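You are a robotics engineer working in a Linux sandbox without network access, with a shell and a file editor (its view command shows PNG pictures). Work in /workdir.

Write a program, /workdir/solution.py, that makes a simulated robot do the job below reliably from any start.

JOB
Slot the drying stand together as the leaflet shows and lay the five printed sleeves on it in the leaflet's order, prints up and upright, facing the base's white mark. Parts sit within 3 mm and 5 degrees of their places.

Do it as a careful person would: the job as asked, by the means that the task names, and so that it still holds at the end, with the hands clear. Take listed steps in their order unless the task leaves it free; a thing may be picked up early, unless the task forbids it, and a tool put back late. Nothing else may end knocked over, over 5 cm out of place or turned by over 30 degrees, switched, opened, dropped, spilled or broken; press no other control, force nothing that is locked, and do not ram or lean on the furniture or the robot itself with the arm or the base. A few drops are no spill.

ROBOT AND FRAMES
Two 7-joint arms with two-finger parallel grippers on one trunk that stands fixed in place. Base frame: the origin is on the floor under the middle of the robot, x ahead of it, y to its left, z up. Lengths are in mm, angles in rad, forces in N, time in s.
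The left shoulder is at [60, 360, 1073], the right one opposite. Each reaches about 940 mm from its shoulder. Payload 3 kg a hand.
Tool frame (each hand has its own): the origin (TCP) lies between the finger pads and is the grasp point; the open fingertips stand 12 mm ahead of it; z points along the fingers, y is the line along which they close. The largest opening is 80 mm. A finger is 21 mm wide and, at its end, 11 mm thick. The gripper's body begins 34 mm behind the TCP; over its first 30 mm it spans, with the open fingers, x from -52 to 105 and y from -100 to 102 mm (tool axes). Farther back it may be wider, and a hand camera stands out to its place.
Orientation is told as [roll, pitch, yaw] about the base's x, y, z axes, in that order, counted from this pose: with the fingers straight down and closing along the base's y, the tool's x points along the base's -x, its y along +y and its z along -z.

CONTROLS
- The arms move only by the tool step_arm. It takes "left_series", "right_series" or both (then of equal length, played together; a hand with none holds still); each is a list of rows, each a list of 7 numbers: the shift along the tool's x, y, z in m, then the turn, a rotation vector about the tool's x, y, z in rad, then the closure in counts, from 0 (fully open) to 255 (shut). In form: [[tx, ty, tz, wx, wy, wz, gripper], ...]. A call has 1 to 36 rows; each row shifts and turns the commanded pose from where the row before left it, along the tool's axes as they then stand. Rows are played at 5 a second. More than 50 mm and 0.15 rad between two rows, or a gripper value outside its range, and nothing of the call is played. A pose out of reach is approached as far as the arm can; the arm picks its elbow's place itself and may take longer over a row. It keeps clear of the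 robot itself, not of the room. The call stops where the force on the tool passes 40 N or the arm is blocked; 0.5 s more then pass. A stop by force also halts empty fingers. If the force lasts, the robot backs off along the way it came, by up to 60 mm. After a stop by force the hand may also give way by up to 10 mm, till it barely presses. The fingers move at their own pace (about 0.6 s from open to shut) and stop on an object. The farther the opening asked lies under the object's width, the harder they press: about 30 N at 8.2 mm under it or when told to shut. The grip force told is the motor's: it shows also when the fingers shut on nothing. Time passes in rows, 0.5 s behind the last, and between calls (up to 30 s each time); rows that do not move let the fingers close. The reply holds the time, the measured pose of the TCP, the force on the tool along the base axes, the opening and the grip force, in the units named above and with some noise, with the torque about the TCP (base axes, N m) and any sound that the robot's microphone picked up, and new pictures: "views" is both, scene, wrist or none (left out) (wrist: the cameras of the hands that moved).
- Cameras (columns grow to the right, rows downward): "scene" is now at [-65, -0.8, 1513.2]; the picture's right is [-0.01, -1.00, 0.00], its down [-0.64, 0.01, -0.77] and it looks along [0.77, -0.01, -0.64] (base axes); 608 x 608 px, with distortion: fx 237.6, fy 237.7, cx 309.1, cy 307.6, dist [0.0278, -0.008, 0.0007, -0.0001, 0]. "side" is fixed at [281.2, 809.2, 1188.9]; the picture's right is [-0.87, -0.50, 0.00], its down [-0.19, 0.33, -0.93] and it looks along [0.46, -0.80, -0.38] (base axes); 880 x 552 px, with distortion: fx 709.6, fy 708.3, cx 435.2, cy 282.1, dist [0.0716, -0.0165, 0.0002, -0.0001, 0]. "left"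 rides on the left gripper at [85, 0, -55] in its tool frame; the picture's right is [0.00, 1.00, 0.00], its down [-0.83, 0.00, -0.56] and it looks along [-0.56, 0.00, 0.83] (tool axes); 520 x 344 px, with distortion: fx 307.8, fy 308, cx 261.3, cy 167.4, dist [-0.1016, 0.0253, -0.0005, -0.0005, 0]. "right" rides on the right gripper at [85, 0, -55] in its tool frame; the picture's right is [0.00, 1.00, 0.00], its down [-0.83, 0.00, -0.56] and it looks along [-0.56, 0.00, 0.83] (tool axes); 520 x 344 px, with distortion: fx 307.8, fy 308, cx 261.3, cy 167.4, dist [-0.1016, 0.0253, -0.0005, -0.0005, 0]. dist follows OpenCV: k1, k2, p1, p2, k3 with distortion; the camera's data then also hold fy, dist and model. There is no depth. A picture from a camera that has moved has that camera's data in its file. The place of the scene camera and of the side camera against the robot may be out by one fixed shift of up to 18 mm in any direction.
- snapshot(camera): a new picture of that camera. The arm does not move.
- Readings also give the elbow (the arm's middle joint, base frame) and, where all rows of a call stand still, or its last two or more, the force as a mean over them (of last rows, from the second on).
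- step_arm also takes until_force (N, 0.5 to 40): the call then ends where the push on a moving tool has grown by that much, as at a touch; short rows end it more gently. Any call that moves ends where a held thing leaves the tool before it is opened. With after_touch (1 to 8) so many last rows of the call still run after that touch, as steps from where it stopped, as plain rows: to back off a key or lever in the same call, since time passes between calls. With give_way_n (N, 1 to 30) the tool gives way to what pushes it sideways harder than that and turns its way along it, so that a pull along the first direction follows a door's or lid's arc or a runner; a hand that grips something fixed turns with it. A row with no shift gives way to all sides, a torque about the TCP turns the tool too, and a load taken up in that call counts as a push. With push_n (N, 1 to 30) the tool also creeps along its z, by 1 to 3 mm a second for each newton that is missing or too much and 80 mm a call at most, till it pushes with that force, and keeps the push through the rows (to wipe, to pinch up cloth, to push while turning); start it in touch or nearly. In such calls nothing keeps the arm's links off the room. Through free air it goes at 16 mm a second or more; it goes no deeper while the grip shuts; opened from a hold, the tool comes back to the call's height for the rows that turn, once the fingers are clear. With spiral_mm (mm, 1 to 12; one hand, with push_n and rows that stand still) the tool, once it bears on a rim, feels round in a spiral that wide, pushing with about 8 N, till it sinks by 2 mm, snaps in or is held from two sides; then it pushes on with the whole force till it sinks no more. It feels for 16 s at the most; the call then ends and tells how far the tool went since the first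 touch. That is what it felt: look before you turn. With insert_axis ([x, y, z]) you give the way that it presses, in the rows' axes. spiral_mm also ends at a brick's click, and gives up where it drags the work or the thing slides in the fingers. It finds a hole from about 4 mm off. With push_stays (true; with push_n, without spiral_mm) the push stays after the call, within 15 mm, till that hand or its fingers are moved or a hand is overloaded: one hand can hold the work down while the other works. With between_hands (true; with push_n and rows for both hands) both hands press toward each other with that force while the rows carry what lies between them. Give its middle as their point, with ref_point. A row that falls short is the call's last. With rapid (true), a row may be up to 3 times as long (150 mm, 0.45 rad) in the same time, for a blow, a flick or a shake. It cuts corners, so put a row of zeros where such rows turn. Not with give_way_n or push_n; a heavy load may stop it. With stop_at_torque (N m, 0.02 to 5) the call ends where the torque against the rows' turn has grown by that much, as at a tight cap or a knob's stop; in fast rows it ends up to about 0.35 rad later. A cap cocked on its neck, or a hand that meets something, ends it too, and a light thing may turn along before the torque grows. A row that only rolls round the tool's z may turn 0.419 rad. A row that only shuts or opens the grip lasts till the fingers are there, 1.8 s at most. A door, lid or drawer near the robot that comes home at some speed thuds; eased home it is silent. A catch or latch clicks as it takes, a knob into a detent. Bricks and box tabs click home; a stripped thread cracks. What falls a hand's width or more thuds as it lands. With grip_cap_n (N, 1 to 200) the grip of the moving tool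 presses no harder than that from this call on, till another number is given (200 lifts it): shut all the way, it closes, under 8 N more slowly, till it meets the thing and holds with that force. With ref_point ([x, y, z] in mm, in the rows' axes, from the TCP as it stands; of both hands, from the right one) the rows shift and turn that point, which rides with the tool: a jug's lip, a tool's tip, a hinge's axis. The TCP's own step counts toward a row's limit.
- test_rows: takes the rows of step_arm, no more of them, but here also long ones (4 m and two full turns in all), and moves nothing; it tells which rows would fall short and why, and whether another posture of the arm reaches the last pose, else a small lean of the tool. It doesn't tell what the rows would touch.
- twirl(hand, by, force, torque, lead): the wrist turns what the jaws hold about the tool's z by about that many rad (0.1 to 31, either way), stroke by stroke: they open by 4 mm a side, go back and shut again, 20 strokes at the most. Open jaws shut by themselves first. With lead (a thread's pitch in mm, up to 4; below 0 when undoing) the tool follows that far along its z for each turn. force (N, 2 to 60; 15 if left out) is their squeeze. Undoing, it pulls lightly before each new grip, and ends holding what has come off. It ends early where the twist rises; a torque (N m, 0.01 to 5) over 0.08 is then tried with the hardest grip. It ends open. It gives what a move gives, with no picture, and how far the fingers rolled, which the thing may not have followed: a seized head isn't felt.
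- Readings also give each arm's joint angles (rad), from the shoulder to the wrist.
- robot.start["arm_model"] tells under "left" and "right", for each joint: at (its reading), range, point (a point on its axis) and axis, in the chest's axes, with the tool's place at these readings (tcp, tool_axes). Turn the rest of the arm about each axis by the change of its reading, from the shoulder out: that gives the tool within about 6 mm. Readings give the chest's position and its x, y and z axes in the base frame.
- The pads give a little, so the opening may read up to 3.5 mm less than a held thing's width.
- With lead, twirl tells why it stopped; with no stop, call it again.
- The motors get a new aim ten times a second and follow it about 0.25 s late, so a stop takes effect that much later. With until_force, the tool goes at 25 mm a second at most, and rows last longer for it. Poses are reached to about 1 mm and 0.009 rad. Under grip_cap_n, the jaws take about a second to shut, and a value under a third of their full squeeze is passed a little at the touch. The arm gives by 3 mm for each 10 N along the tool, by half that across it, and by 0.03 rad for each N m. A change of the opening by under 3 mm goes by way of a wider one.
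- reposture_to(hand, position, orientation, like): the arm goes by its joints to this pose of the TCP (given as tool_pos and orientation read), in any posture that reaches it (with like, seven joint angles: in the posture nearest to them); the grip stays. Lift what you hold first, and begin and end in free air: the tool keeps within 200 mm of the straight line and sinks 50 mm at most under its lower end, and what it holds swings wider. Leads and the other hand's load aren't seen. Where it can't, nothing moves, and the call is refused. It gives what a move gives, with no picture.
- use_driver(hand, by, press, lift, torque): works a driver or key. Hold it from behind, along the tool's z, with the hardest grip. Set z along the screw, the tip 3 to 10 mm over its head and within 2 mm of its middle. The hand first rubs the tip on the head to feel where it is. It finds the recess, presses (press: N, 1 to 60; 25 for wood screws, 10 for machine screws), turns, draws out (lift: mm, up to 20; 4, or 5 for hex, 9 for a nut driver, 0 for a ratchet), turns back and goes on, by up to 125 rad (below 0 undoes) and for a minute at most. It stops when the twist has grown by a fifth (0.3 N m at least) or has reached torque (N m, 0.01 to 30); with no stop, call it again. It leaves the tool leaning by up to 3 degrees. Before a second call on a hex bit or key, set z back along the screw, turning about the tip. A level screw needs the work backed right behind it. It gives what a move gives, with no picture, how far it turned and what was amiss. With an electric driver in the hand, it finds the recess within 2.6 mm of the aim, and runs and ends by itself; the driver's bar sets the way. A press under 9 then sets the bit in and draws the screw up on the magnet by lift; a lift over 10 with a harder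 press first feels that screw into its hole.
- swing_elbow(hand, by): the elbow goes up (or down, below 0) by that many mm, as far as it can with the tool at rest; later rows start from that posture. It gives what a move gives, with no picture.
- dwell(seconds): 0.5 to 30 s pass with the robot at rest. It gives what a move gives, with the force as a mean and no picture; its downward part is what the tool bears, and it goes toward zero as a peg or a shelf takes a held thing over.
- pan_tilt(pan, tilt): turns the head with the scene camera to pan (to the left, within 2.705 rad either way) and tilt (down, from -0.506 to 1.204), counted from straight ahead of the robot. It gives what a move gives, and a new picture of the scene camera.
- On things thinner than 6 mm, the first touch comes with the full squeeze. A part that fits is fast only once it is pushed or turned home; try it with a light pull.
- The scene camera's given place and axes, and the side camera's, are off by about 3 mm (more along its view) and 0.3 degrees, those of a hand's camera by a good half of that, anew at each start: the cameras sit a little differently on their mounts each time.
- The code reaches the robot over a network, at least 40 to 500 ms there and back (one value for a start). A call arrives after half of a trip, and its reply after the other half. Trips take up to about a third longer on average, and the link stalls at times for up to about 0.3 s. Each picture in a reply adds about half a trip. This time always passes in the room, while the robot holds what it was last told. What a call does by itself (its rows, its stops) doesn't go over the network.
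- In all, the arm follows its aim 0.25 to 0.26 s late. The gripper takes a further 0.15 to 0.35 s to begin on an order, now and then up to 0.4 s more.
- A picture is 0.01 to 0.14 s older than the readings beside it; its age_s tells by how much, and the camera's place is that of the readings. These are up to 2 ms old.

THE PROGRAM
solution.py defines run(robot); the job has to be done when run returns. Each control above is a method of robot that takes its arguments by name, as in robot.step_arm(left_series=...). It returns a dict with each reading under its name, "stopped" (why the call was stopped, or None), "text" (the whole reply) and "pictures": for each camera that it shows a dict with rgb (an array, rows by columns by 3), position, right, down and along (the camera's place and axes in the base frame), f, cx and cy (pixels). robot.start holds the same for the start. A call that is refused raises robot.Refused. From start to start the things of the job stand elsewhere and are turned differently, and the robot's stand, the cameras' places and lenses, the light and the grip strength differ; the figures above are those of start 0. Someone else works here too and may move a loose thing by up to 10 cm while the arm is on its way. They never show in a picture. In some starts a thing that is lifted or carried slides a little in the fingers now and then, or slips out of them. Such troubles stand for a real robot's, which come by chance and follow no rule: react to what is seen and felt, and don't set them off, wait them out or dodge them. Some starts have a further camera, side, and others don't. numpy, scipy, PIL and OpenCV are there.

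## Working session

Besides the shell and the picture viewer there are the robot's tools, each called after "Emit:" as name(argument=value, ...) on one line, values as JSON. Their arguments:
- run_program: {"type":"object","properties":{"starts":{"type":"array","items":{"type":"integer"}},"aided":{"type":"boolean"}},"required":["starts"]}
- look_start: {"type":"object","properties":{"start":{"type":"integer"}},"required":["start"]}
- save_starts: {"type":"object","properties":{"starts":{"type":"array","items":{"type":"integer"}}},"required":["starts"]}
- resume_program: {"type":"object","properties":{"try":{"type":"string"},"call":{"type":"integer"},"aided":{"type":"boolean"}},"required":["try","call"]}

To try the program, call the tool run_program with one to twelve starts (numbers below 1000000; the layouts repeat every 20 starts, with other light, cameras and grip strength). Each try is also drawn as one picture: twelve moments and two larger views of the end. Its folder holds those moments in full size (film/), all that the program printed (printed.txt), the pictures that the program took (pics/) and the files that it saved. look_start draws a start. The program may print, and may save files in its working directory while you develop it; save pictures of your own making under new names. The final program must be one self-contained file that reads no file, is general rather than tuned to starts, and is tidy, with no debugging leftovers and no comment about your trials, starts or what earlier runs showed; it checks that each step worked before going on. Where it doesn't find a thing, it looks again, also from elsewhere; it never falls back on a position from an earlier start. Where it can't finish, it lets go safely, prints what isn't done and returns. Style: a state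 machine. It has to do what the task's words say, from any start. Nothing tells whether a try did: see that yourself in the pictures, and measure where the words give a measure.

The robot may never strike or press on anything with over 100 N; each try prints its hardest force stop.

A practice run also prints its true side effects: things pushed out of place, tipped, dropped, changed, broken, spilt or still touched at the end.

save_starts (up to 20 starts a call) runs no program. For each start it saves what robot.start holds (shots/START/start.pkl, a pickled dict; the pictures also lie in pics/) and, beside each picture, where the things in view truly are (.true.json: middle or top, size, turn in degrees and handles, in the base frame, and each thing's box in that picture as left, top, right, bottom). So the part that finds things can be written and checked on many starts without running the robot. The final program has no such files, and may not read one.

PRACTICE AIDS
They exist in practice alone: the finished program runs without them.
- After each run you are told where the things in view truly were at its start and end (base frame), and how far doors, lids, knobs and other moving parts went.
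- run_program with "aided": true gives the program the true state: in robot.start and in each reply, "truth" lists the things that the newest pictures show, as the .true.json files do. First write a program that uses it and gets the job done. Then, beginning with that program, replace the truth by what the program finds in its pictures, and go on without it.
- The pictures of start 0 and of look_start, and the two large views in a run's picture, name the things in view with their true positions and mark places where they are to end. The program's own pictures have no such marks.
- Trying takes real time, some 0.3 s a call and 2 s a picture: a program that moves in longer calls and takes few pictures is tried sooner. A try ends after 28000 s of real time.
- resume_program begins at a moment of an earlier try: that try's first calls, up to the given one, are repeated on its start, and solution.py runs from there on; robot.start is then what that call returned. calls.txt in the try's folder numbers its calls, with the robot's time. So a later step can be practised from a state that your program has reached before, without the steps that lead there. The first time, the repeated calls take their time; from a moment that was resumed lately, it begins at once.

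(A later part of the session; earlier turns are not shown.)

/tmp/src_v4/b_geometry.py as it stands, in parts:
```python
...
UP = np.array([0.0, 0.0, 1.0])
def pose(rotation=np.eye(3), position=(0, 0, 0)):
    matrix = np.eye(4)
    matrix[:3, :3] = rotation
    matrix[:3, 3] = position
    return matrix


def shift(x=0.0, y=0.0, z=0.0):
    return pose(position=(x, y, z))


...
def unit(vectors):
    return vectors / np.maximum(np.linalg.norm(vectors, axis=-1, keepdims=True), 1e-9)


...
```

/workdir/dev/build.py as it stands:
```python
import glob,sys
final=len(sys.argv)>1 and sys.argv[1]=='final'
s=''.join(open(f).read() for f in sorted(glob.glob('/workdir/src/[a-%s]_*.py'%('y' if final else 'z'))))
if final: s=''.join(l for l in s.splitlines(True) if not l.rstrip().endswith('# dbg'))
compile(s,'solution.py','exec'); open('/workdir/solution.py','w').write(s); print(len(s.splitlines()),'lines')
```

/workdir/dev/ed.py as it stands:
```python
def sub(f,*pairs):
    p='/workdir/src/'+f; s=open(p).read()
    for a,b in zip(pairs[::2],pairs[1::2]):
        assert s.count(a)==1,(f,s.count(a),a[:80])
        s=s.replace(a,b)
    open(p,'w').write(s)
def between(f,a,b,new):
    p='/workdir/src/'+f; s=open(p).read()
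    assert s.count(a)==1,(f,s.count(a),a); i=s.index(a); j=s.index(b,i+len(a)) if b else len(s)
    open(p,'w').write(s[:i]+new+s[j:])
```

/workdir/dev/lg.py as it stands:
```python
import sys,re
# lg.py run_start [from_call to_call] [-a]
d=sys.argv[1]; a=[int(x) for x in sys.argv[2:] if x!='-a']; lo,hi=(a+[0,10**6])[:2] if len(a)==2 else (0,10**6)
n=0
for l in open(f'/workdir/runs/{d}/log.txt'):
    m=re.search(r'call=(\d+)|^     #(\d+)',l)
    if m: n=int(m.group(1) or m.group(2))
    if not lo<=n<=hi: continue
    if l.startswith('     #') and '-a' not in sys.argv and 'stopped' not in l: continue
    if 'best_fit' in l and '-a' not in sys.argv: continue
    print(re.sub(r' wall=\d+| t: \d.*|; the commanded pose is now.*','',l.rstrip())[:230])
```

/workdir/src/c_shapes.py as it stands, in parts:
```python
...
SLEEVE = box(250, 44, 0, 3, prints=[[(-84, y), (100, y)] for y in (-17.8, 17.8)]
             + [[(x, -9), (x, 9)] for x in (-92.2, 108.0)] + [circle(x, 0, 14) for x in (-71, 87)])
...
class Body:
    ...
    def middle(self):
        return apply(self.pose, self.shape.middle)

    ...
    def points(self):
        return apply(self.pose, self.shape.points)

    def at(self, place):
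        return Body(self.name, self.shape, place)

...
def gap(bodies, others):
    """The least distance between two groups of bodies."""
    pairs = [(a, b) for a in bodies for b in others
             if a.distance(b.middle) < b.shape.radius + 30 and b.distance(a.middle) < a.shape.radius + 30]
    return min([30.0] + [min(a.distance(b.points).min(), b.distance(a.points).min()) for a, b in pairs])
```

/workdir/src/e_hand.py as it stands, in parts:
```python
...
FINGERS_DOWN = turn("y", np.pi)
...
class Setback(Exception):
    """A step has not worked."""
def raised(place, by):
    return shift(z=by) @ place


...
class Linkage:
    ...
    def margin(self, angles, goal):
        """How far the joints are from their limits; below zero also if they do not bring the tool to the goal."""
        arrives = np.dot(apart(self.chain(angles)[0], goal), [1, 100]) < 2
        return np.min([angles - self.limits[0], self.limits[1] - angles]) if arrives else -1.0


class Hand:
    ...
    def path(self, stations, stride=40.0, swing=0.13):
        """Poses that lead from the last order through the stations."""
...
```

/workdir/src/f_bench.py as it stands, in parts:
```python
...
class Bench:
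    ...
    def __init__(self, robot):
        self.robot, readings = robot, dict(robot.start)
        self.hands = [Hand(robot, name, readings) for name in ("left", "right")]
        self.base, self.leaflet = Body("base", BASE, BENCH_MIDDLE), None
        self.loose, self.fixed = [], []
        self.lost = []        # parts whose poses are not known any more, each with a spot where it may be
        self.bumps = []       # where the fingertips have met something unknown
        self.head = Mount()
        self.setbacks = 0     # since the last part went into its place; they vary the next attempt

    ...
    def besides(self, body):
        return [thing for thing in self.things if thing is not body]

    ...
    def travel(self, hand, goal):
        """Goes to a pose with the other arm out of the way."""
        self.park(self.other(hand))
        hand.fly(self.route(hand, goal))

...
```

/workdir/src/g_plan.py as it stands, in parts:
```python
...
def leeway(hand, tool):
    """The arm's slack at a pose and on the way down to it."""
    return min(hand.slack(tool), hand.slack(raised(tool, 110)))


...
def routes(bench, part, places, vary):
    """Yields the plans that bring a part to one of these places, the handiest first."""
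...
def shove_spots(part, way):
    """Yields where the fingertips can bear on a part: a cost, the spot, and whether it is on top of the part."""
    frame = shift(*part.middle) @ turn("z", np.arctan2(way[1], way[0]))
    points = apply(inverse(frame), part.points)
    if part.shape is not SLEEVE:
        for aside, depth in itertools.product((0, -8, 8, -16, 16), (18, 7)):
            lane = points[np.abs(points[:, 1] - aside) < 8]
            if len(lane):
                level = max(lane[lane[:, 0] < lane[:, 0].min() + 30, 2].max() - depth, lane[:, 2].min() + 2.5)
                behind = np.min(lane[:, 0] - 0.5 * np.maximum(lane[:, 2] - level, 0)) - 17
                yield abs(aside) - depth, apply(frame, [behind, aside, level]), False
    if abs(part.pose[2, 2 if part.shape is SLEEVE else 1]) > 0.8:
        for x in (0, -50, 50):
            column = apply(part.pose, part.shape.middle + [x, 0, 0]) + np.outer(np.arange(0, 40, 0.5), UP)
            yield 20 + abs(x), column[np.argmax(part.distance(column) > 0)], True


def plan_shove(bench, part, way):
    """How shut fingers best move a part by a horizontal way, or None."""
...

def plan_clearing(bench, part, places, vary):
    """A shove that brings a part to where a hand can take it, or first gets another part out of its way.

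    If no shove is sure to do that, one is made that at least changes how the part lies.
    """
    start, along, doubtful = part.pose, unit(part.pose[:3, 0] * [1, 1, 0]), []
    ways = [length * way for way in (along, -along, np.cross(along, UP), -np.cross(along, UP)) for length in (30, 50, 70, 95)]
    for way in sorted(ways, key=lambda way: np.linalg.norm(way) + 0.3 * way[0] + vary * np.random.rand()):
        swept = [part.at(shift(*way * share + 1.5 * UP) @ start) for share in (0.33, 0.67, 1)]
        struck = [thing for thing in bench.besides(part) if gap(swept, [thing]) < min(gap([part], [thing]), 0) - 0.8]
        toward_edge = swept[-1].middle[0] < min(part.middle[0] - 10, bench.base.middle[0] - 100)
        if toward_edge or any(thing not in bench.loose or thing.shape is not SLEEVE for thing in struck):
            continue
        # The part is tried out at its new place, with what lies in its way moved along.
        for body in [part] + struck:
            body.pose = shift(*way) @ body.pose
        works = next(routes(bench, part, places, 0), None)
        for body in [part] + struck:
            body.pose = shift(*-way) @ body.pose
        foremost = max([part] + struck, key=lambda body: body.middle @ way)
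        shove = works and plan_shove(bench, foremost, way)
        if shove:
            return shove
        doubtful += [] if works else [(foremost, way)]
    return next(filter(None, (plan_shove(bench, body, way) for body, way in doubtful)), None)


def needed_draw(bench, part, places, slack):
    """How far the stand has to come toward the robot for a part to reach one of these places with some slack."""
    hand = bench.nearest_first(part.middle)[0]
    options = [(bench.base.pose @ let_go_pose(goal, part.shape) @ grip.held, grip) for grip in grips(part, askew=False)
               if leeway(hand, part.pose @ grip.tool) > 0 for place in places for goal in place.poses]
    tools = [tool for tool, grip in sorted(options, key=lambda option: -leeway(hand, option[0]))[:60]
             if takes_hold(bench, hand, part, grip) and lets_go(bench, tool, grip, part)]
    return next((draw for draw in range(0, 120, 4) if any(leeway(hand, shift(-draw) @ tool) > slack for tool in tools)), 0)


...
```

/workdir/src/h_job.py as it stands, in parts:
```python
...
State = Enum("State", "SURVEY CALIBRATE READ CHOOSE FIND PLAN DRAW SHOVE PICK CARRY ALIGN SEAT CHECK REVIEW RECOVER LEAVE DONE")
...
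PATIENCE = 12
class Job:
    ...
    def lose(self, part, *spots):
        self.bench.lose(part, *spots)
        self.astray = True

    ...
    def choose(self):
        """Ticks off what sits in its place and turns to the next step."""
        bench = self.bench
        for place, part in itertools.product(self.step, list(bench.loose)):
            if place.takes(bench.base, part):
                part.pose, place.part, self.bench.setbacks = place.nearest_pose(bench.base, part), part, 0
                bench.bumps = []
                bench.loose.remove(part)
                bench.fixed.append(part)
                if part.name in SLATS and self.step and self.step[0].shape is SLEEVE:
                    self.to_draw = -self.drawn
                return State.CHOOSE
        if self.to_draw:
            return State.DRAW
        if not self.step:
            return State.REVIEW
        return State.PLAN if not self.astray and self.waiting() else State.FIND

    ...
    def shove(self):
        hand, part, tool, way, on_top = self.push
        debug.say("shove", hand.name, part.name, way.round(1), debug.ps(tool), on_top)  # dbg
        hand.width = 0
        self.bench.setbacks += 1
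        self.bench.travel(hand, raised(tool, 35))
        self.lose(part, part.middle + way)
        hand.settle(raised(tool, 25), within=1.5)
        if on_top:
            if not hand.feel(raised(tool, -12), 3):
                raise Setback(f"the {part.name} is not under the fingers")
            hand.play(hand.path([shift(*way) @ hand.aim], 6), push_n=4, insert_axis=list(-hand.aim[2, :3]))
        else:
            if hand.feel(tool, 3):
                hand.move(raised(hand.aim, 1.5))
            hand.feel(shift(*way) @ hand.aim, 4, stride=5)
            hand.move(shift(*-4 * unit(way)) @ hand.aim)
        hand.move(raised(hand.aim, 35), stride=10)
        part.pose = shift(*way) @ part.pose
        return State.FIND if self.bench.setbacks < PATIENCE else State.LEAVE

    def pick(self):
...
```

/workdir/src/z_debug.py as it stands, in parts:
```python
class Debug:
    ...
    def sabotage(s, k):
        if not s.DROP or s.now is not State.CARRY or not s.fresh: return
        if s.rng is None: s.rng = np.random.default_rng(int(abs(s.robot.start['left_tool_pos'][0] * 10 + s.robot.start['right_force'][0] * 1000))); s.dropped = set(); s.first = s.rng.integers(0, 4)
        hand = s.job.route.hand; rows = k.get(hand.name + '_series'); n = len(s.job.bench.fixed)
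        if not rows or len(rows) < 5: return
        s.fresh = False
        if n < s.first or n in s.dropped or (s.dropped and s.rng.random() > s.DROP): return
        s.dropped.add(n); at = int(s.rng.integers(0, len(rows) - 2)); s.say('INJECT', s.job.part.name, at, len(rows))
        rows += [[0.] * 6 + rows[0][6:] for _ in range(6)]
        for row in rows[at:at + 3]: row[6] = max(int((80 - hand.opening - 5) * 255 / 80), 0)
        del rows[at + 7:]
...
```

```bash
cd /workdir && cp -r src /tmp/src_v5 && python3 - <<'EOF'
import sys; sys.path.insert(0,'dev')
from ed import *
sub('g_plan.py',
'''    if part.shape is not SLEEVE:
        for aside, depth in itertools.product((0, -8, 8, -16, 16), (18, 7)):
''','''    if part.shape is not SLEEVE:
        for aside, depth in itertools.product((0, -8, 8, -16, 16, points[:, 1].min() - 3, points[:, 1].max() + 3), (18, 7)):
''',
'''    if abs(part.pose[2, 2 if part.shape is SLEEVE else 1]) > 0.8:
        for x in (0, -50, 50):
''','''    if abs(part.pose[2, 2 if part.shape is SLEEVE else 1]) > 0.6:
        for x in (0, -50, 50, -100, 100):
''')
between('g_plan.py','def plan_clearing','def needed_draw','''def handiness(bench, part):
    """How well a part lies within the reach of either arm, up to a comfortable margin."""
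    return min(max(leeway(hand, shift(*part.middle) @ FINGERS_DOWN) for hand in bench.hands), 30)


def plan_clearing(bench, part, places, vary):
    """A shove that brings a part to where a hand can take it, or first gets another part out of its way.

    If no shove is sure to do that, the one is made that gives the part the most room.
    """
    start, along, doubtful = part.pose, unit(part.pose[:3, 0] * [1, 1, 0]), []
    futile = [unit(way) for spot, way in bench.shoves if np.linalg.norm(spot - part.middle) < 10]
    ways = [length * way for way in (along, -along, np.cross(along, UP), -np.cross(along, UP))
            if all(way @ tried < 0.8 for tried in futile) for length in (30, 50, 70, 95)]
    for way in sorted(ways, key=lambda way: np.linalg.norm(way) + 0.3 * way[0] + vary * np.random.rand()):
        swept = [part.at(shift(*way * share + 1.5 * UP) @ start) for share in (0.33, 0.67, 1)]
        struck = [thing for thing in bench.besides(part) if gap(swept, [thing]) < min(gap([part], [thing]), 0) - 0.8]
        toward_edge = swept[-1].middle[0] < min(part.middle[0] - 10, bench.base.middle[0] - 100)
        if (toward_edge or handiness(bench, swept[-1]) < handiness(bench, part) - 5
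                or any(thing not in bench.loose or thing.shape is not SLEEVE for thing in struck)):
            continue
        # The part is tried out at its new place, with what lies in its way moved along.
        for body in [part] + struck:
            body.pose = shift(*way) @ body.pose
        works = next(routes(bench, part, places, 0), None)
        for body in [part] + struck:
            body.pose = shift(*-way) @ body.pose
        foremost = max([part] + struck, key=lambda body: body.middle @ way)
        shove = works and plan_shove(bench, foremost, way)
        if shove:
            return shove
        if not works:
            doubtful.append((gap(swept[-1:], bench.besides(part)) + handiness(bench, swept[-1]), foremost, way))
    doubtful.sort(key=lambda option: -(option[0] // 10))
    return next(filter(None, (plan_shove(bench, body, way) for _, body, way in doubtful)), None)


''')
sub('f_bench.py','''        self.bumps = []       # where the fingertips have met something unknown
''','''        self.bumps = []       # where the fingertips have met something unknown
        self.shoves = []      # from where and which way parts have been shoved
''')
sub('h_job.py','''                bench.bumps = []
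''','''                bench.bumps, bench.shoves = [], []
''',
'''        self.bench.travel(hand, raised(tool, 35))
        self.lose(part, part.middle + way)
''','''        self.bench.travel(hand, raised(tool, 35))
        self.bench.shoves.append((part.middle, way))
        self.lose(part, part.middle + way)
''',
'''hand.path([shift(*way) @ hand.aim], 6), push_n=4''','''hand.path([shift(*way) @ hand.aim], 3), push_n=4''',
'''        return State.FIND if self.bench.setbacks < PATIENCE else State.LEAVE
''','''        if self.bench.setbacks >= PATIENCE:
            raise Setback(f"no shove has brought the {part.name} within the fingers' reach")
        return State.FIND
''')
sub('z_debug.py','at = int(s.rng.integers(0, len(rows) - 2));','at = int(s.rng.integers(0, min(len(rows) - 2, 4 if s.rng.random() < 0.75 else 99)));')
EOF
cat dev/ed.py | head -30; python3 dev/pl.py runs/022_start100/d0134_seek.pkl runs/022_start100/d0199_seek.pkl runs/022_start100/d0256_seek.pkl
```

```text
def sub(f,*pairs):
    p='/workdir/src/'+f; s=open(p).read()
    for a,b in zip(pairs[::2],pairs[1::2]):
        assert s.count(a)==1,(f,s.count(a),a[:80])
        s=s.replace(a,b)
    open(p,'w').write(s)
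def between(f,a,b,new):
    p='/workdir/src/'+f; s=open(p).read()
    assert s.count(a)==1,(f,s.count(a),a); i=s.index(a); j=s.index(b,i+len(a)) if b else len(s)
    open(p,'w').write(s[:i]+new+s[j:])
runs/022_start100/d0134_seek.pkl bearer
   sought bearer (762.3,270.1,757.1|0.0,52.7) 0.89
   refit rail [0.03 -0.04 -0.06|-8.68 -0.00 0.03] 0.93
   10s
   State.SHOVE 15s
   shove left [-103.   -0.   -0.] (842.1,264.4,769.0|90.0,180.0) False
   plan bearer left  grip [-75.    0.   40.5] [[-1.0, 0.0, -0.0], [0.0, 0.41, -0.91]] 24 slack [228, 134]
   State.PICK 15s
runs/022_start100/d0199_seek.pkl bearer
   sought bearer (862.0,269.5,754.8|179.4,53.6) 0.87
   refit rail [0.06 0.00 -0.01|-0.11 0.08 -0.02] 0.9
   refit rail [-0.08 0.08 0.14|-0.62 -0.02 -0.02] 0.9
   11s
   State.SHOVE 13s
   shove left [ -0. -30.   0.] (859.9,288.9,786.5|133.4,165.0) True
   plan bearer left pass grip [80.   9.  29.5] [[1.0, -0.0, 0.0], [-0.0, -0.99, -0.14]] 46 slack [29, 13]
   State.PICK 14s
runs/022_start100/d0256_seek.pkl bearer
   sought bearer (887.8,257.3,756.8|-0.6,89.8) 0.87
   refit rail [-0.03 -0.13 -0.17|-0.12 -0.05 0.01] 0.86
   8s
   State.SHOVE 9s
   shove left [ -0. -30.   0.] (885.0,281.4,773.5|133.4,165.0) True
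   plan bearer left pass grip [-48.  -11.5  23.8] [[-0.99, 0.12, -0.0], [0.12, 0.99, -0.0]] 56 slack [9, 47]
   State.PICK 9s
```

```bash
cd /workdir && python3 dev/build.py && grep -n "DROP = " solution.py | cut -c1-140
```

```text
2013 lines
1931:    true = []; seen = {}; wide = 400; fresh = False; rng = None; DROP = 0.0; MOVE = 0.0; moved = None; dropped = None
```

Emit:
run_program(starts=[100,110,111,112,113,114,115,116,117,118,119])

```text
start 100: the program ran to its end; ended at 722 s after 427 calls; force stops 0; side effects: none; picture: runs/023_start100/film.png
truly, at the start (base frame, mm): stand base middle [730.0, -9.0, 753.0], turned -4.0 degrees; cross bearer middle [762.0, 274.0, 772.0], turned 0.0 degrees; cross bearer middle [762.0, 238.0, 772.0], turned 0.0 degrees; cross bearer middle [762.0, 202.0, 772.0], turned 0.0 degrees; toothed rail middle [762.0, 346.0, 776.0], turned 0.0 degrees; side guard middle [762.0, 418.0, 776.0], turned 0.0 degrees; toothed rail middle [762.0, 310.0, 776.0], turned 0.0 degrees; side guard middle [762.0, 382.0, 776.0], turned 0.0 degrees; orange printed sleeve middle [842.0, -330.0, 759.0], turned -93.0 degrees; green printed sleeve middle [639.0, -318.0, 759.0], turned -93.0 degrees; purple printed sleeve middle [910.0, -333.0, 759.0], turned -93.0 degrees; red printed sleeve middle [775.0, -326.0, 759.0], turned -93.0 degrees; blue printed sleeve middle [707.0, -322.0, 759.0], turned -93.0 degrees; sleeve board middle [775.0, -326.0, 749.0], turned -93.0 degrees; slat board middle [762.0, 310.0, 749.0], turned -90.0 degrees
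truly, at the end (base frame, mm): stand base middle [724.0, -7.0, 753.0], turned -3.0 degrees; cross bearer middle [730.0, 93.0, 779.0], turned -3.0 degrees; cross bearer middle [725.0, -7.0, 779.0], turned -3.0 degrees; cross bearer middle [718.0, -107.0, 779.0], turned 177.0 degrees; toothed rail middle [794.0, -11.0, 803.0], turned 87.0 degrees; side guard middle [857.0, -15.0, 803.0], turned -93.0 degrees; toothed rail middle [655.0, -3.0, 803.0], turned 87.0 degrees; side guard middle [592.0, 1.0, 803.0], turned -93.0 degrees; orange printed sleeve middle [801.0, -327.0, 759.0], turned -94.0 degrees; green printed sleeve middle [639.0, -318.0, 759.0], turned -93.0 degrees; purple printed sleeve middle [910.0, -333.0, 759.0], turned -93.0 degrees; red printed sleeve middle [728.0, 46.0, 821.0], turned -3.0 degrees; blue printed sleeve middle [731.0, 96.0, 821.0], turned -3.0 degrees
find: no purple is to be seen
find: no purple is to be seen
find: no purple is to be seen
find: no purple is to be seen
find: no purple is to be seen
find: no purple is to be seen
find: no purple is to be seen
find: no purple is to be seen
find: no purple is to be seen
find: no purple is to be seen
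find: no purple is to be seen
not done: purple, green, orange

start 110: the program ran to its end; ended at 871 s after 480 calls; force stops 0; side effects: none; picture: runs/023_start110/film.png
truly, at the start (base frame, mm): stand base middle [595.0, 147.0, 753.0], turned -92.0 degrees; cross bearer middle [603.0, 422.0, 772.0], turned -1.0 degrees; cross bearer middle [602.0, 386.0, 772.0], turned -1.0 degrees; cross bearer middle [602.0, 350.0, 772.0], turned -1.0 degrees; toothed rail middle [604.0, 494.0, 776.0], turned -1.0 degrees; side guard middle [605.0, 566.0, 776.0], turned -1.0 degrees; toothed rail middle [603.0, 458.0, 776.0], turned -1.0 degrees; side guard middle [605.0, 530.0, 776.0], turned -1.0 degrees; orange printed sleeve middle [702.0, -182.0, 759.0], turned -95.0 degrees; green printed sleeve middle [499.0, -162.0, 759.0], turned -95.0 degrees; purple printed sleeve middle [769.0, -188.0, 759.0], turned -95.0 degrees; red printed sleeve middle [634.0, -175.0, 759.0], turned -95.0 degrees; blue printed sleeve middle [566.0, -169.0, 759.0], turned -95.0 degrees; sleeve board middle [634.0, -175.0, 749.0], turned -95.0 degrees; slat board middle [603.0, 458.0, 749.0], turned -91.0 degrees
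truly, at the end (base frame, mm): stand base middle [595.0, 147.0, 753.0], turned -92.0 degrees; cross bearer middle [494.0, 149.0, 779.0], turned -92.0 degrees; cross bearer middle [594.0, 147.0, 779.0], turned -92.0 degrees; cross bearer middle [694.0, 144.0, 779.0], turned -92.0 degrees; toothed rail middle [596.0, 217.0, 803.0], turned -1.0 degrees; side guard middle [597.0, 279.0, 803.0], turned -2.0 degrees; toothed rail middle [593.0, 76.0, 803.0], turned -2.0 degrees; side guard middle [590.0, 14.0, 803.0], turned -2.0 degrees; orange printed sleeve middle [498.0, 149.0, 821.0], turned -91.0 degrees; green printed sleeve middle [548.0, 146.0, 821.0], turned -91.0 degrees; purple printed sleeve middle [598.0, 146.0, 821.0], turned -91.0 degrees; red printed sleeve middle [648.0, 143.0, 821.0], turned -91.0 degrees; blue printed sleeve middle [698.0, 144.0, 821.0], turned -91.0 degrees; slat board middle [603.0, 458.0, 749.0], turned -91.0 degrees
pick: the red has left the fingers
carry: the orange has left the fingers
all done

start 111: the program ran to its end; ended at 827 s after 491 calls; force stops 0; side effects: none; picture: runs/023_start111/film.png
truly, at the start (base frame, mm): stand base middle [565.0, 96.0, 753.0], turned -86.0 degrees; cross bearer middle [562.0, 374.0, 772.0], turned 0.0 degrees; cross bearer middle [562.0, 338.0, 772.0], turned 0.0 degrees; cross bearer middle [562.0, 302.0, 772.0], turned 0.0 degrees; toothed rail middle [562.0, 446.0, 776.0], turned 0.0 degrees; side guard middle [562.0, 518.0, 776.0], turned 0.0 degrees; toothed rail middle [562.0, 410.0, 776.0], turned 0.0 degrees; side guard middle [562.0, 482.0, 776.0], turned 0.0 degrees; orange printed sleeve middle [658.0, -210.0, 759.0], turned -90.0 degrees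; green printed sleeve middle [454.0, -211.0, 759.0], turned -90.0 degrees; purple printed sleeve middle [726.0, -210.0, 759.0], turned -90.0 degrees; red printed sleeve middle [590.0, -210.0, 759.0], turned -90.0 degrees; blue printed sleeve middle [522.0, -210.0, 759.0], turned -90.0 degrees; slat board middle [562.0, 410.0, 749.0], turned -90.0 degrees; sleeve board middle [590.0, -210.0, 749.0], turned -90.0 degrees; green t-shirt middle [598.0, 737.0, 766.0]
truly, at the end (base frame, mm): stand base middle [565.0, 96.0, 753.0], turned -86.0 degrees; cross bearer middle [465.0, 89.0, 779.0], turned -86.0 degrees; cross bearer middle [565.0, 96.0, 779.0], turned -86.0 degrees; cross bearer middle [665.0, 102.0, 779.0], turned -86.0 degrees; toothed rail middle [560.0, 165.0, 803.0], turned 4.0 degrees; side guard middle [556.0, 228.0, 803.0], turned -176.0 degrees; toothed rail middle [570.0, 26.0, 803.0], turned 4.0 degrees; side guard middle [574.0, -37.0, 803.0], turned 4.0 degrees; orange printed sleeve middle [468.0, 89.0, 821.0], turned -86.0 degrees; green printed sleeve middle [518.0, 92.0, 821.0], turned -86.0 degrees; purple printed sleeve middle [568.0, 95.0, 821.0], turned -86.0 degrees; red printed sleeve middle [618.0, 98.0, 821.0], turned -86.0 degrees; blue printed sleeve middle [668.0, 102.0, 821.0], turned -86.0 degrees; slat board middle [562.0, 410.0, 749.0], turned -90.0 degrees
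carry: the guard has left the fingers
pick: the purple has left the fingers
all done

start 112: the program ran to its end; ended at 570 s after 336 calls; force stops 0; side effects: none; picture: runs/023_start112/film.png
truly, at the start (base frame, mm): stand base middle [591.0, 154.0, 753.0], turned -90.0 degrees; cross bearer middle [577.0, 420.0, 772.0], turned -2.0 degrees; cross bearer middle [576.0, 384.0, 772.0], turned -2.0 degrees; cross bearer middle [575.0, 348.0, 772.0], turned -2.0 degrees; toothed rail middle [579.0, 492.0, 776.0], turned -2.0 degrees; side guard middle [581.0, 564.0, 776.0], turned -2.0 degrees; toothed rail middle [578.0, 456.0, 776.0], turned -2.0 degrees; side guard middle [580.0, 528.0, 776.0], turned -2.0 degrees; orange printed sleeve middle [629.0, -162.0, 759.0], turned -85.0 degrees; green printed sleeve middle [426.0, -181.0, 759.0], turned -85.0 degrees; purple printed sleeve middle [697.0, -156.0, 759.0], turned -85.0 degrees; red printed sleeve middle [562.0, -168.0, 759.0], turned -85.0 degrees; blue printed sleeve middle [494.0, -175.0, 759.0], turned -85.0 degrees; sleeve board middle [562.0, -168.0, 749.0], turned -85.0 degrees; slat board middle [578.0, 456.0, 749.0], turned -92.0 degrees
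truly, at the end (base frame, mm): stand base middle [591.0, 154.0, 753.0], turned -90.0 degrees; cross bearer middle [491.0, 154.0, 779.0], turned -90.0 degrees; cross bearer middle [591.0, 154.0, 779.0], turned -90.0 degrees; cross bearer middle [691.0, 153.0, 779.0], turned -90.0 degrees; toothed rail middle [591.0, 224.0, 803.0], turned 0.0 degrees; side guard middle [595.0, 307.0, 768.0], turned -1.0 degrees; toothed rail middle [591.0, 84.0, 803.0], turned 0.0 degrees; side guard middle [591.0, 20.0, 803.0], turned 0.0 degrees; orange printed sleeve middle [629.0, -162.0, 759.0], turned -85.0 degrees; green printed sleeve middle [426.0, -181.0, 759.0], turned -85.0 degrees; purple printed sleeve middle [697.0, -156.0, 759.0], turned -85.0 degrees; red printed sleeve middle [562.0, -168.0, 759.0], turned -85.0 degrees; blue printed sleeve middle [494.0, -175.0, 759.0], turned -85.0 degrees; slat board middle [578.0, 456.0, 749.0], turned -92.0 degrees; leaflet middle [913.0, 137.0, 873.0], turned -90.0 degrees
pick: the guard has left the fingers
carry: the guard has left the fingers
pick: the guard is not where it was
carry: the right arm has not arrived: None
carry: the other hand finds no place to watch from
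carry: the other hand finds no place to watch from
carry: the other hand finds no place to watch from
carry: the other hand finds no place to watch from
carry: the other hand finds no place to watch from
carry: the other hand finds no place to watch from
carry: the other hand finds no place to watch from
carry: the other hand finds no place to watch from
carry: the other hand finds no place to watch from
not done: guard, blue, red, purple, green, orange

start 113: the program ran to its end; ended at 993 s after 564 calls; force stops 0; side effects: none; picture: runs/023_start113/film.png
truly, at the start (base frame, mm): stand base middle [556.0, -6.0, 753.0], turned -86.0 degrees; cross bearer middle [576.0, 270.0, 772.0], turned -2.0 degrees; cross bearer middle [575.0, 234.0, 772.0], turned -2.0 degrees; cross bearer middle [573.0, 198.0, 772.0], turned -2.0 degrees; toothed rail middle [579.0, 342.0, 776.0], turned -2.0 degrees; side guard middle [582.0, 414.0, 776.0], turned -2.0 degrees; toothed rail middle [577.0, 306.0, 776.0], turned -2.0 degrees; side guard middle [580.0, 378.0, 776.0], turned -2.0 degrees; orange printed sleeve middle [617.0, -323.0, 759.0], turned -87.0 degrees; green printed sleeve middle [413.0, -333.0, 759.0], turned -87.0 degrees; purple printed sleeve middle [685.0, -320.0, 759.0], turned -87.0 degrees; red printed sleeve middle [549.0, -326.0, 759.0], turned -87.0 degrees; blue printed sleeve middle [481.0, -329.0, 759.0], turned -87.0 degrees; sleeve board middle [549.0, -326.0, 749.0], turned -87.0 degrees; leaflet middle [862.0, 23.0, 873.0], turned -91.0 degrees; slat board middle [577.0, 306.0, 749.0], turned -92.0 degrees
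truly, at the end (base frame, mm): stand base middle [556.0, -6.0, 753.0], turned -86.0 degrees; cross bearer middle [456.0, -13.0, 779.0], turned -86.0 degrees; cross bearer middle [556.0, -6.0, 779.0], turned -86.0 degrees; cross bearer middle [655.0, 0.0, 779.0], turned -86.0 degrees; toothed rail middle [551.0, 63.0, 803.0], turned 4.0 degrees; side guard middle [546.0, 126.0, 803.0], turned -176.0 degrees; toothed rail middle [561.0, -76.0, 803.0], turned 4.0 degrees; side guard middle [565.0, -139.0, 803.0], turned 4.0 degrees; orange printed sleeve middle [459.0, -13.0, 821.0], turned -86.0 degrees; green printed sleeve middle [509.0, -10.0, 821.0], turned -86.0 degrees; purple printed sleeve middle [559.0, -7.0, 821.0], turned -86.0 degrees; red printed sleeve middle [609.0, -3.0, 821.0], turned -86.0 degrees; blue printed sleeve middle [659.0, 1.0, 821.0], turned -86.0 degrees; sleeve board middle [549.0, -326.0, 749.0], turned -87.0 degrees; slat board middle [577.0, 307.0, 749.0], turned -92.0 degrees
carry: the rail has left the fingers
pick: the fingers have met something beside the rail
carry: the guard has left the fingers
all done

start 114: the program ran to its end; ended at 748 s after 431 calls; force stops 0; side effects: none; picture: runs/023_start114/film.png
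truly, at the start (base frame, mm): stand base middle [517.0, -2.0, 753.0], turned -93.0 degrees; cross bearer middle [512.0, 274.0, 772.0], turned 0.0 degrees; cross bearer middle [512.0, 238.0, 772.0], turned 0.0 degrees; cross bearer middle [512.0, 202.0, 772.0], turned 0.0 degrees; toothed rail middle [512.0, 346.0, 776.0], turned 0.0 degrees; side guard middle [512.0, 418.0, 776.0], turned 0.0 degrees; toothed rail middle [512.0, 310.0, 776.0], turned 0.0 degrees; side guard middle [512.0, 382.0, 776.0], turned 0.0 degrees; orange printed sleeve middle [567.0, -340.0, 759.0], turned -93.0 degrees; green printed sleeve middle [363.0, -330.0, 759.0], turned -93.0 degrees; purple printed sleeve middle [635.0, -343.0, 759.0], turned -93.0 degrees; red printed sleeve middle [499.0, -337.0, 759.0], turned -93.0 degrees; blue printed sleeve middle [431.0, -333.0, 759.0], turned -93.0 degrees; sleeve board middle [499.0, -337.0, 749.0], turned -93.0 degrees; slat board middle [512.0, 310.0, 749.0], turned -90.0 degrees; leaflet middle [841.0, -9.0, 873.0], turned -88.0 degrees
truly, at the end (base frame, mm): stand base middle [517.0, -2.0, 753.0], turned -93.0 degrees; cross bearer middle [417.0, 4.0, 779.0], turned -93.0 degrees; cross bearer middle [517.0, -2.0, 779.0], turned -93.0 degrees; cross bearer middle [617.0, -7.0, 779.0], turned -93.0 degrees; toothed rail middle [520.0, 68.0, 803.0], turned -3.0 degrees; side guard middle [524.0, 131.0, 803.0], turned -3.0 degrees; toothed rail middle [513.0, -72.0, 803.0], turned -3.0 degrees; side guard middle [510.0, -135.0, 803.0], turned -3.0 degrees; orange printed sleeve middle [420.0, 4.0, 821.0], turned -93.0 degrees; green printed sleeve middle [470.0, 1.0, 821.0], turned -93.0 degrees; purple printed sleeve middle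 [520.0, -3.0, 821.0], turned -93.0 degrees; red printed sleeve middle [570.0, -5.0, 821.0], turned -93.0 degrees; blue printed sleeve middle [620.0, -8.0, 821.0], turned -93.0 degrees; sleeve board middle [499.0, -337.0, 749.0], turned -93.0 degrees; slat board middle [512.0, 310.0, 749.0], turned -90.0 degrees
all done

start 115: the program ran to its end; ended at 692 s after 452 calls; force stops 0; side effects: none; picture: runs/023_start115/film.png
truly, at the start (base frame, mm): stand base middle [480.0, 60.0, 753.0], turned -88.0 degrees; cross bearer middle [462.0, 324.0, 772.0], turned 0.0 degrees; cross bearer middle [462.0, 288.0, 772.0], turned 0.0 degrees; cross bearer middle [462.0, 252.0, 772.0], turned 0.0 degrees; toothed rail middle [462.0, 396.0, 776.0], turned 0.0 degrees; side guard middle [462.0, 468.0, 776.0], turned 0.0 degrees; toothed rail middle [462.0, 360.0, 776.0], turned 0.0 degrees; side guard middle [462.0, 432.0, 776.0], turned 0.0 degrees; orange printed sleeve middle [542.0, -259.0, 759.0], turned -90.0 degrees; green printed sleeve middle [338.0, -260.0, 759.0], turned -90.0 degrees; purple printed sleeve middle [610.0, -258.0, 759.0], turned -90.0 degrees; red printed sleeve middle [474.0, -259.0, 759.0], turned -90.0 degrees; blue printed sleeve middle [406.0, -260.0, 759.0], turned -90.0 degrees; slat board middle [462.0, 360.0, 749.0], turned -90.0 degrees; sleeve board middle [474.0, -259.0, 749.0], turned -90.0 degrees; leaflet middle [793.0, 67.0, 873.0], turned -84.0 degrees
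truly, at the end (base frame, mm): stand base middle [479.0, 60.0, 753.0], turned -88.0 degrees; cross bearer middle [379.0, 57.0, 779.0], turned -88.0 degrees; cross bearer middle [479.0, 60.0, 779.0], turned -88.0 degrees; cross bearer middle [579.0, 63.0, 779.0], turned -88.0 degrees; toothed rail middle [478.0, 130.0, 803.0], turned 2.0 degrees; side guard middle [476.0, 193.0, 803.0], turned 2.0 degrees; toothed rail middle [482.0, -10.0, 803.0], turned 2.0 degrees; side guard middle [483.0, -73.0, 803.0], turned 2.0 degrees; orange printed sleeve middle [383.0, 57.0, 821.0], turned -88.0 degrees; green printed sleeve middle [433.0, 59.0, 821.0], turned -88.0 degrees; purple printed sleeve middle [483.0, 59.0, 821.0], turned -88.0 degrees; red printed sleeve middle [533.0, 61.0, 821.0], turned -88.0 degrees; blue printed sleeve middle [583.0, 62.0, 821.0], turned -88.0 degrees; slat board middle [462.0, 360.0, 749.0], turned -90.0 degrees; sleeve board middle [474.0, -259.0, 749.0], turned -90.0 degrees
all done

start 116: the program ran to its end; ended at 696 s after 438 calls; force stops 0; side effects: none; picture: runs/023_start116/film.png
truly, at the start (base frame, mm): stand base middle [469.0, 64.0, 753.0], turned -89.0 degrees; cross bearer middle [462.0, 324.0, 772.0], turned 0.0 degrees; cross bearer middle [462.0, 288.0, 772.0], turned 0.0 degrees; cross bearer middle [462.0, 252.0, 772.0], turned 0.0 degrees; toothed rail middle [462.0, 396.0, 776.0], turned 0.0 degrees; side guard middle [462.0, 468.0, 776.0], turned 0.0 degrees; toothed rail middle [462.0, 360.0, 776.0], turned 0.0 degrees; side guard middle [462.0, 432.0, 776.0], turned 0.0 degrees; orange printed sleeve middle [523.0, -256.0, 759.0], turned -96.0 degrees; green printed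 sleeve middle [320.0, -236.0, 759.0], turned -96.0 degrees; purple printed sleeve middle [590.0, -263.0, 759.0], turned -96.0 degrees; red printed sleeve middle [455.0, -250.0, 759.0], turned -96.0 degrees; blue printed sleeve middle [387.0, -243.0, 759.0], turned -96.0 degrees; slat board middle [462.0, 360.0, 749.0], turned -90.0 degrees; leaflet middle [781.0, 51.0, 873.0], turned -86.0 degrees; sleeve board middle [455.0, -250.0, 749.0], turned -96.0 degrees
truly, at the end (base frame, mm): stand base middle [469.0, 64.0, 753.0], turned -89.0 degrees; cross bearer middle [369.0, 61.0, 779.0], turned -88.0 degrees; cross bearer middle [469.0, 63.0, 779.0], turned -88.0 degrees; cross bearer middle [569.0, 66.0, 779.0], turned -88.0 degrees; toothed rail middle [468.0, 133.0, 803.0], turned 1.0 degrees; side guard middle [465.0, 196.0, 803.0], turned 1.0 degrees; toothed rail middle [471.0, -7.0, 803.0], turned 1.0 degrees; side guard middle [473.0, -69.0, 803.0], turned 1.0 degrees; orange printed sleeve middle [373.0, 61.0, 821.0], turned -89.0 degrees; green printed sleeve middle [423.0, 62.0, 821.0], turned -89.0 degrees; purple printed sleeve middle [473.0, 63.0, 821.0], turned -89.0 degrees; red printed sleeve middle [523.0, 63.0, 821.0], turned -89.0 degrees; blue printed sleeve middle [573.0, 65.0, 821.0], turned -89.0 degrees; slat board middle [462.0, 360.0, 749.0], turned -90.0 degrees; sleeve board middle [455.0, -250.0, 749.0], turned -96.0 degrees
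all done

start 117: the program ran to its end; ended at 687 s after 423 calls; force stops 0; side effects: none; picture: runs/023_start117/film.png
truly, at the start (base frame, mm): stand base middle [528.0, 101.0, 753.0], turned -91.0 degrees; cross bearer middle [511.0, 373.0, 772.0], turned -2.0 degrees; cross bearer middle [510.0, 337.0, 772.0], turned -2.0 degrees; cross bearer middle [509.0, 301.0, 772.0], turned -2.0 degrees; toothed rail middle [514.0, 445.0, 776.0], turned -2.0 degrees; side guard middle [516.0, 517.0, 776.0], turned -2.0 degrees; toothed rail middle [512.0, 409.0, 776.0], turned -2.0 degrees; side guard middle [515.0, 481.0, 776.0], turned -2.0 degrees; orange printed sleeve middle [575.0, -241.0, 759.0], turned -94.0 degrees; green printed sleeve middle [371.0, -228.0, 759.0], turned -94.0 degrees; purple printed sleeve middle [643.0, -245.0, 759.0], turned -94.0 degrees; red printed sleeve middle [507.0, -237.0, 759.0], turned -94.0 degrees; blue printed sleeve middle [439.0, -232.0, 759.0], turned -94.0 degrees; sleeve board middle [507.0, -237.0, 749.0], turned -94.0 degrees; slat board middle [512.0, 409.0, 749.0], turned -92.0 degrees; leaflet middle [845.0, 126.0, 873.0], turned -86.0 degrees
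truly, at the end (base frame, mm): stand base middle [528.0, 102.0, 753.0], turned -91.0 degrees; cross bearer middle [428.0, 103.0, 779.0], turned -91.0 degrees; cross bearer middle [528.0, 102.0, 779.0], turned -91.0 degrees; cross bearer middle [628.0, 101.0, 779.0], turned -91.0 degrees; toothed rail middle [529.0, 172.0, 803.0], turned -1.0 degrees; side guard middle [529.0, 235.0, 803.0], turned -1.0 degrees; toothed rail middle [527.0, 32.0, 803.0], turned -1.0 degrees; side guard middle [527.0, -31.0, 803.0], turned -1.0 degrees; orange printed sleeve middle [431.0, 102.0, 821.0], turned -91.0 degrees; green printed sleeve middle [481.0, 102.0, 821.0], turned -91.0 degrees; purple printed sleeve middle [531.0, 101.0, 821.0], turned -91.0 degrees; red printed sleeve middle [581.0, 101.0, 821.0], turned -91.0 degrees; blue printed sleeve middle [631.0, 100.0, 821.0], turned -91.0 degrees; slat board middle [512.0, 409.0, 749.0], turned -92.0 degrees; sleeve board middle [507.0, -237.0, 749.0], turned -94.0 degrees
all done

start 118: the program ran to its end; ended at 1848 s after 966 calls; force stops 0; side effects: none; picture: runs/023_start118/film.png
truly, at the start (base frame, mm): stand base middle [574.0, 60.0, 753.0], turned 88.0 degrees; cross bearer middle [612.0, 324.0, 772.0], turned 0.0 degrees; cross bearer middle [612.0, 288.0, 772.0], turned 0.0 degrees; cross bearer middle [612.0, 252.0, 772.0], turned 0.0 degrees; toothed rail middle [612.0, 396.0, 776.0], turned 0.0 degrees; side guard middle [612.0, 468.0, 776.0], turned 0.0 degrees; toothed rail middle [612.0, 360.0, 776.0], turned 0.0 degrees; side guard middle [612.0, 432.0, 776.0], turned 0.0 degrees; orange printed sleeve middle [691.0, -281.0, 759.0], turned -90.0 degrees;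 green printed sleeve middle [487.0, -282.0, 759.0], turned -90.0 degrees; purple printed sleeve middle [759.0, -280.0, 759.0], turned -90.0 degrees; red printed sleeve middle [623.0, -281.0, 759.0], turned -90.0 degrees; blue printed sleeve middle [555.0, -282.0, 759.0], turned -90.0 degrees; slat board middle [612.0, 360.0, 749.0], turned -90.0 degrees; sleeve board middle [623.0, -281.0, 749.0], turned -90.0 degrees
truly, at the end (base frame, mm): stand base middle [574.0, 60.0, 753.0], turned 88.0 degrees; cross bearer middle [474.0, 63.0, 779.0], turned -92.0 degrees; cross bearer middle [574.0, 59.0, 779.0], turned -92.0 degrees; cross bearer middle [674.0, 56.0, 779.0], turned -92.0 degrees; toothed rail middle [576.0, 129.0, 803.0], turned 178.0 degrees; side guard middle [579.0, 192.0, 803.0], turned -2.0 degrees; toothed rail middle [572.0, -10.0, 803.0], turned 178.0 degrees; side guard middle [569.0, -74.0, 803.0], turned -2.0 degrees; orange printed sleeve middle [670.0, 56.0, 821.0], turned 88.0 degrees; green printed sleeve middle [621.0, 58.0, 821.0], turned 88.0 degrees; purple printed sleeve middle [571.0, 60.0, 821.0], turned 88.0 degrees; red printed sleeve middle [521.0, 62.0, 821.0], turned 88.0 degrees; blue printed sleeve middle [471.0, 64.0, 821.0], turned 88.0 degrees; slat board middle [612.0, 360.0, 749.0], turned -90.0 degrees
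review: the bearer has come out of its place
find: no bearer is to be seen
find: no bearer is to be seen
find: no bearer is to be seen
find: no bearer is to be seen
find: no bearer is to be seen
find: no bearer is to be seen
find: no bearer is to be seen
find: no bearer is to be seen
find: no bearer is to be seen
find: no bearer is to be seen
shove: no shove has brought the bearer within the fingers' reach
not done: bearer

start 119: the program ran to its end; ended at 686 s after 432 calls; force stops 0; side effects: none; picture: runs/023_start119/film.png
truly, at the start (base frame, mm): stand base middle [496.0, 104.0, 753.0], turned -91.0 degrees; cross bearer middle [512.0, 374.0, 772.0], turned 0.0 degrees; cross bearer middle [512.0, 338.0, 772.0], turned 0.0 degrees; cross bearer middle [512.0, 302.0, 772.0], turned 0.0 degrees; toothed rail middle [512.0, 446.0, 776.0], turned 0.0 degrees; side guard middle [512.0, 518.0, 776.0], turned 0.0 degrees; toothed rail middle [512.0, 410.0, 776.0], turned 0.0 degrees; side guard middle [512.0, 482.0, 776.0], turned 0.0 degrees; orange printed sleeve middle [578.0, -230.0, 759.0], turned -99.0 degrees; green printed sleeve middle [377.0, -197.0, 759.0], turned -99.0 degrees; purple printed sleeve middle [645.0, -242.0, 759.0], turned -99.0 degrees; red printed sleeve middle [511.0, -219.0, 759.0], turned -99.0 degrees; blue printed sleeve middle [444.0, -208.0, 759.0], turned -99.0 degrees; sleeve board middle [511.0, -219.0, 749.0], turned -99.0 degrees; slat board middle [512.0, 410.0, 749.0], turned -90.0 degrees
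truly, at the end (base frame, mm): stand base middle [496.0, 104.0, 753.0], turned -91.0 degrees; cross bearer middle [396.0, 105.0, 779.0], turned -91.0 degrees; cross bearer middle [496.0, 104.0, 779.0], turned -91.0 degrees; cross bearer middle [596.0, 102.0, 779.0], turned -91.0 degrees; toothed rail middle [497.0, 173.0, 803.0], turned -1.0 degrees; side guard middle [498.0, 236.0, 803.0], turned -1.0 degrees; toothed rail middle [494.0, 34.0, 803.0], turned -1.0 degrees; side guard middle [494.0, -30.0, 803.0], turned -1.0 degrees; orange printed sleeve middle [399.0, 105.0, 821.0], turned -91.0 degrees; green printed sleeve middle [449.0, 103.0, 821.0], turned -91.0 degrees; purple printed sleeve middle [499.0, 102.0, 821.0], turned -91.0 degrees; red printed sleeve middle [549.0, 100.0, 821.0], turned -91.0 degrees; blue printed sleeve middle [599.0, 101.0, 821.0], turned -91.0 degrees; slat board middle [512.0, 410.0, 749.0], turned -90.0 degrees; sleeve board middle [511.0, -219.0, 749.0], turned -99.0 degrees
all done
```

```bash
cd /workdir; python3 dev/lg.py 023_start100 2>/dev/null | grep -n "FIND blue" | head -1; python3 dev/lg.py 023_start100 2>/dev/null | awk '/FIND blue/{p=1} p' | cut -c1-420 | head -75; ls runs/023_start100 | tail -22
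```

```text
153:FIND blue call=305 t=509.3
FIND blue call=305 t=509.3
   hints blue [[725.0, -322.0, 760.0]]
   gone []
   inspect [('red', '(774.8,-325.7,758.5|-93.3,0.6)', [0.99, 946.71]), ('blue', '(706.8,-322.0,758.3|-93.2,0.7)', [0.99, 946.78]), ('green', '(638.9,-318.3,758.2|-93.1,0.5)', [1.0, 1003.15]), ('orange', '(842.8,-329.4,758.6|-93.4,
   inspect []
   inspect []
     swing [ 274.7 -404.1 1314.1] [275.5, -349.4, 1322.3] [ 0.117  0.466 -0.159  1.607 -0.01   1.141 -0.852] [-0.01 -0.    0.01  0.   -0.    0.   -0.  ] 536.1
   gone []
   inspect []
   inspect []
   inspect []
CHOOSE blue call=329 t=543.1
PLAN blue call=329 t=543.1
   plan blue right  grip [16.   0.   4.5] [[1.0, -0.0, -0.0], [-0.0, 0.0, -1.0]] 53 slack [138, 12]
PICK blue call=330 t=543.1
   refit blue [-0.55 0.11 -0.14|0.14 0.15 0.03] 0.97
CARRY blue call=338 t=560.5
ALIGN blue call=342 t=570.3
   held blue moved [-0.21 0.19 0.02|0.99 -0.08 -0.12] 0.94 [[0.96, 155.57], [1.0, 115.0]]
   stand (724.5,-7.3,767.1|-3.4,0.0) 0.88
SEAT blue call=344 t=572.0
   over [-0.17 9.49 22.53|0.07 0.28 0.16]
   down [-0.04 0.15 0.74|0.07 0.28 0.16]
CHECK blue call=353 t=584.8
   stand (724.5,-6.9,767.1|-3.4,0.0) 0.87
   check blue [0.09 0.74 0.79|1.09 -0.04 0.06] 0.93
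CHOOSE blue call=356 t=588.0
CHOOSE red call=356 t=588.0
PLAN red call=356 t=588.0
   plan red right  grip [16.   0.   4.5] [[1.0, -0.0, -0.0], [-0.0, 0.0, -1.0]] 53 slack [71, 38]
PICK red call=358 t=592.0
   refit red [-0.20 0.02 -0.20|0.17 0.19 0.13] 0.97
CARRY red call=366 t=606.3
ALIGN red call=370 t=615.3
   held red moved [-0.25 0.34 0.41|1.01 0.39 0.12] 0.94 [[0.96, 157.77], [1.0, 117.0]]
   stand (724.5,-7.0,767.1|-3.3,0.0) 0.83
SEAT red call=372 t=617.0
   over [0.37 9.35 23.16|0.04 0.03 -0.00]
   down [-0.80 -0.56 1.04|0.10 0.34 -0.00]
CHECK red call=380 t=628.6
   stand (724.6,-7.5,767.1|-3.4,0.0) 0.79
   check red [0.53 1.31 0.95|1.42 -0.16 0.07] 0.89
CHOOSE red call=383 t=631.9
CHOOSE purple call=383 t=631.9
PLAN purple call=383 t=631.9
SHOVE purple call=385 t=636.7
   shove right orange [-49.9   3.1   0. ] (842.8,-329.4,774.1|-138.5,180.0) True
     #390 right n=13 to [ 842.8 -329.4  762.1] err [ 1.6  0.9 10.9] [ 0.09  0.08 -0.15] F[0.3, -0.2, -0.3] open 0.3 g27.4 {'until_force': 3} stopped in row 12 (right hand): the force on the tool changed by as much as was asked; th
FIND purple call=392 t=653.4
   hints purple []
   SETBACK no purple is to be seen
RECOVER purple call=395 t=658.1
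CHOOSE purple call=397 t=664.1
FIND purple call=397 t=664.1
   hints purple []
   SETBACK no purple is to be seen
RECOVER purple call=398 t=664.1
CHOOSE purple call=400 t=669.4
FIND purple call=400 t=669.4
   hints purple []
   SETBACK no purple is to be seen
RECOVER purple call=401 t=669.4
CHOOSE purple call=403 t=674.5
FIND purple call=403 t=674.5
   hints purple []
   SETBACK no purple is to be seen
RECOVER purple call=404 t=674.5
CHOOSE purple call=406 t=679.7
FIND purple call=406 t=679.7
   hints purple []
   SETBACK no purple is to be seen
RECOVER purple call=407 t=679.7
CHOOSE purple call=409 t=684.9
FIND purple call=409 t=684.9
   hints purple []
d0287_check.jpg
d0287_check.pkl
d0317_inspect.jpg
d0317_stock.pkl
d0329_inspect.jpg
d0329_stock.pkl
d0333_pick.jpg
d0344_align.jpg
d0344_align.pkl
d0356_check.jpg
d0356_check.pkl
d0361_pick.jpg
d0372_align.jpg
d0372_align.pkl
d0383_check.jpg
d0383_check.pkl
film
film.png
log.txt
pics
printed.txt
solution.py
```

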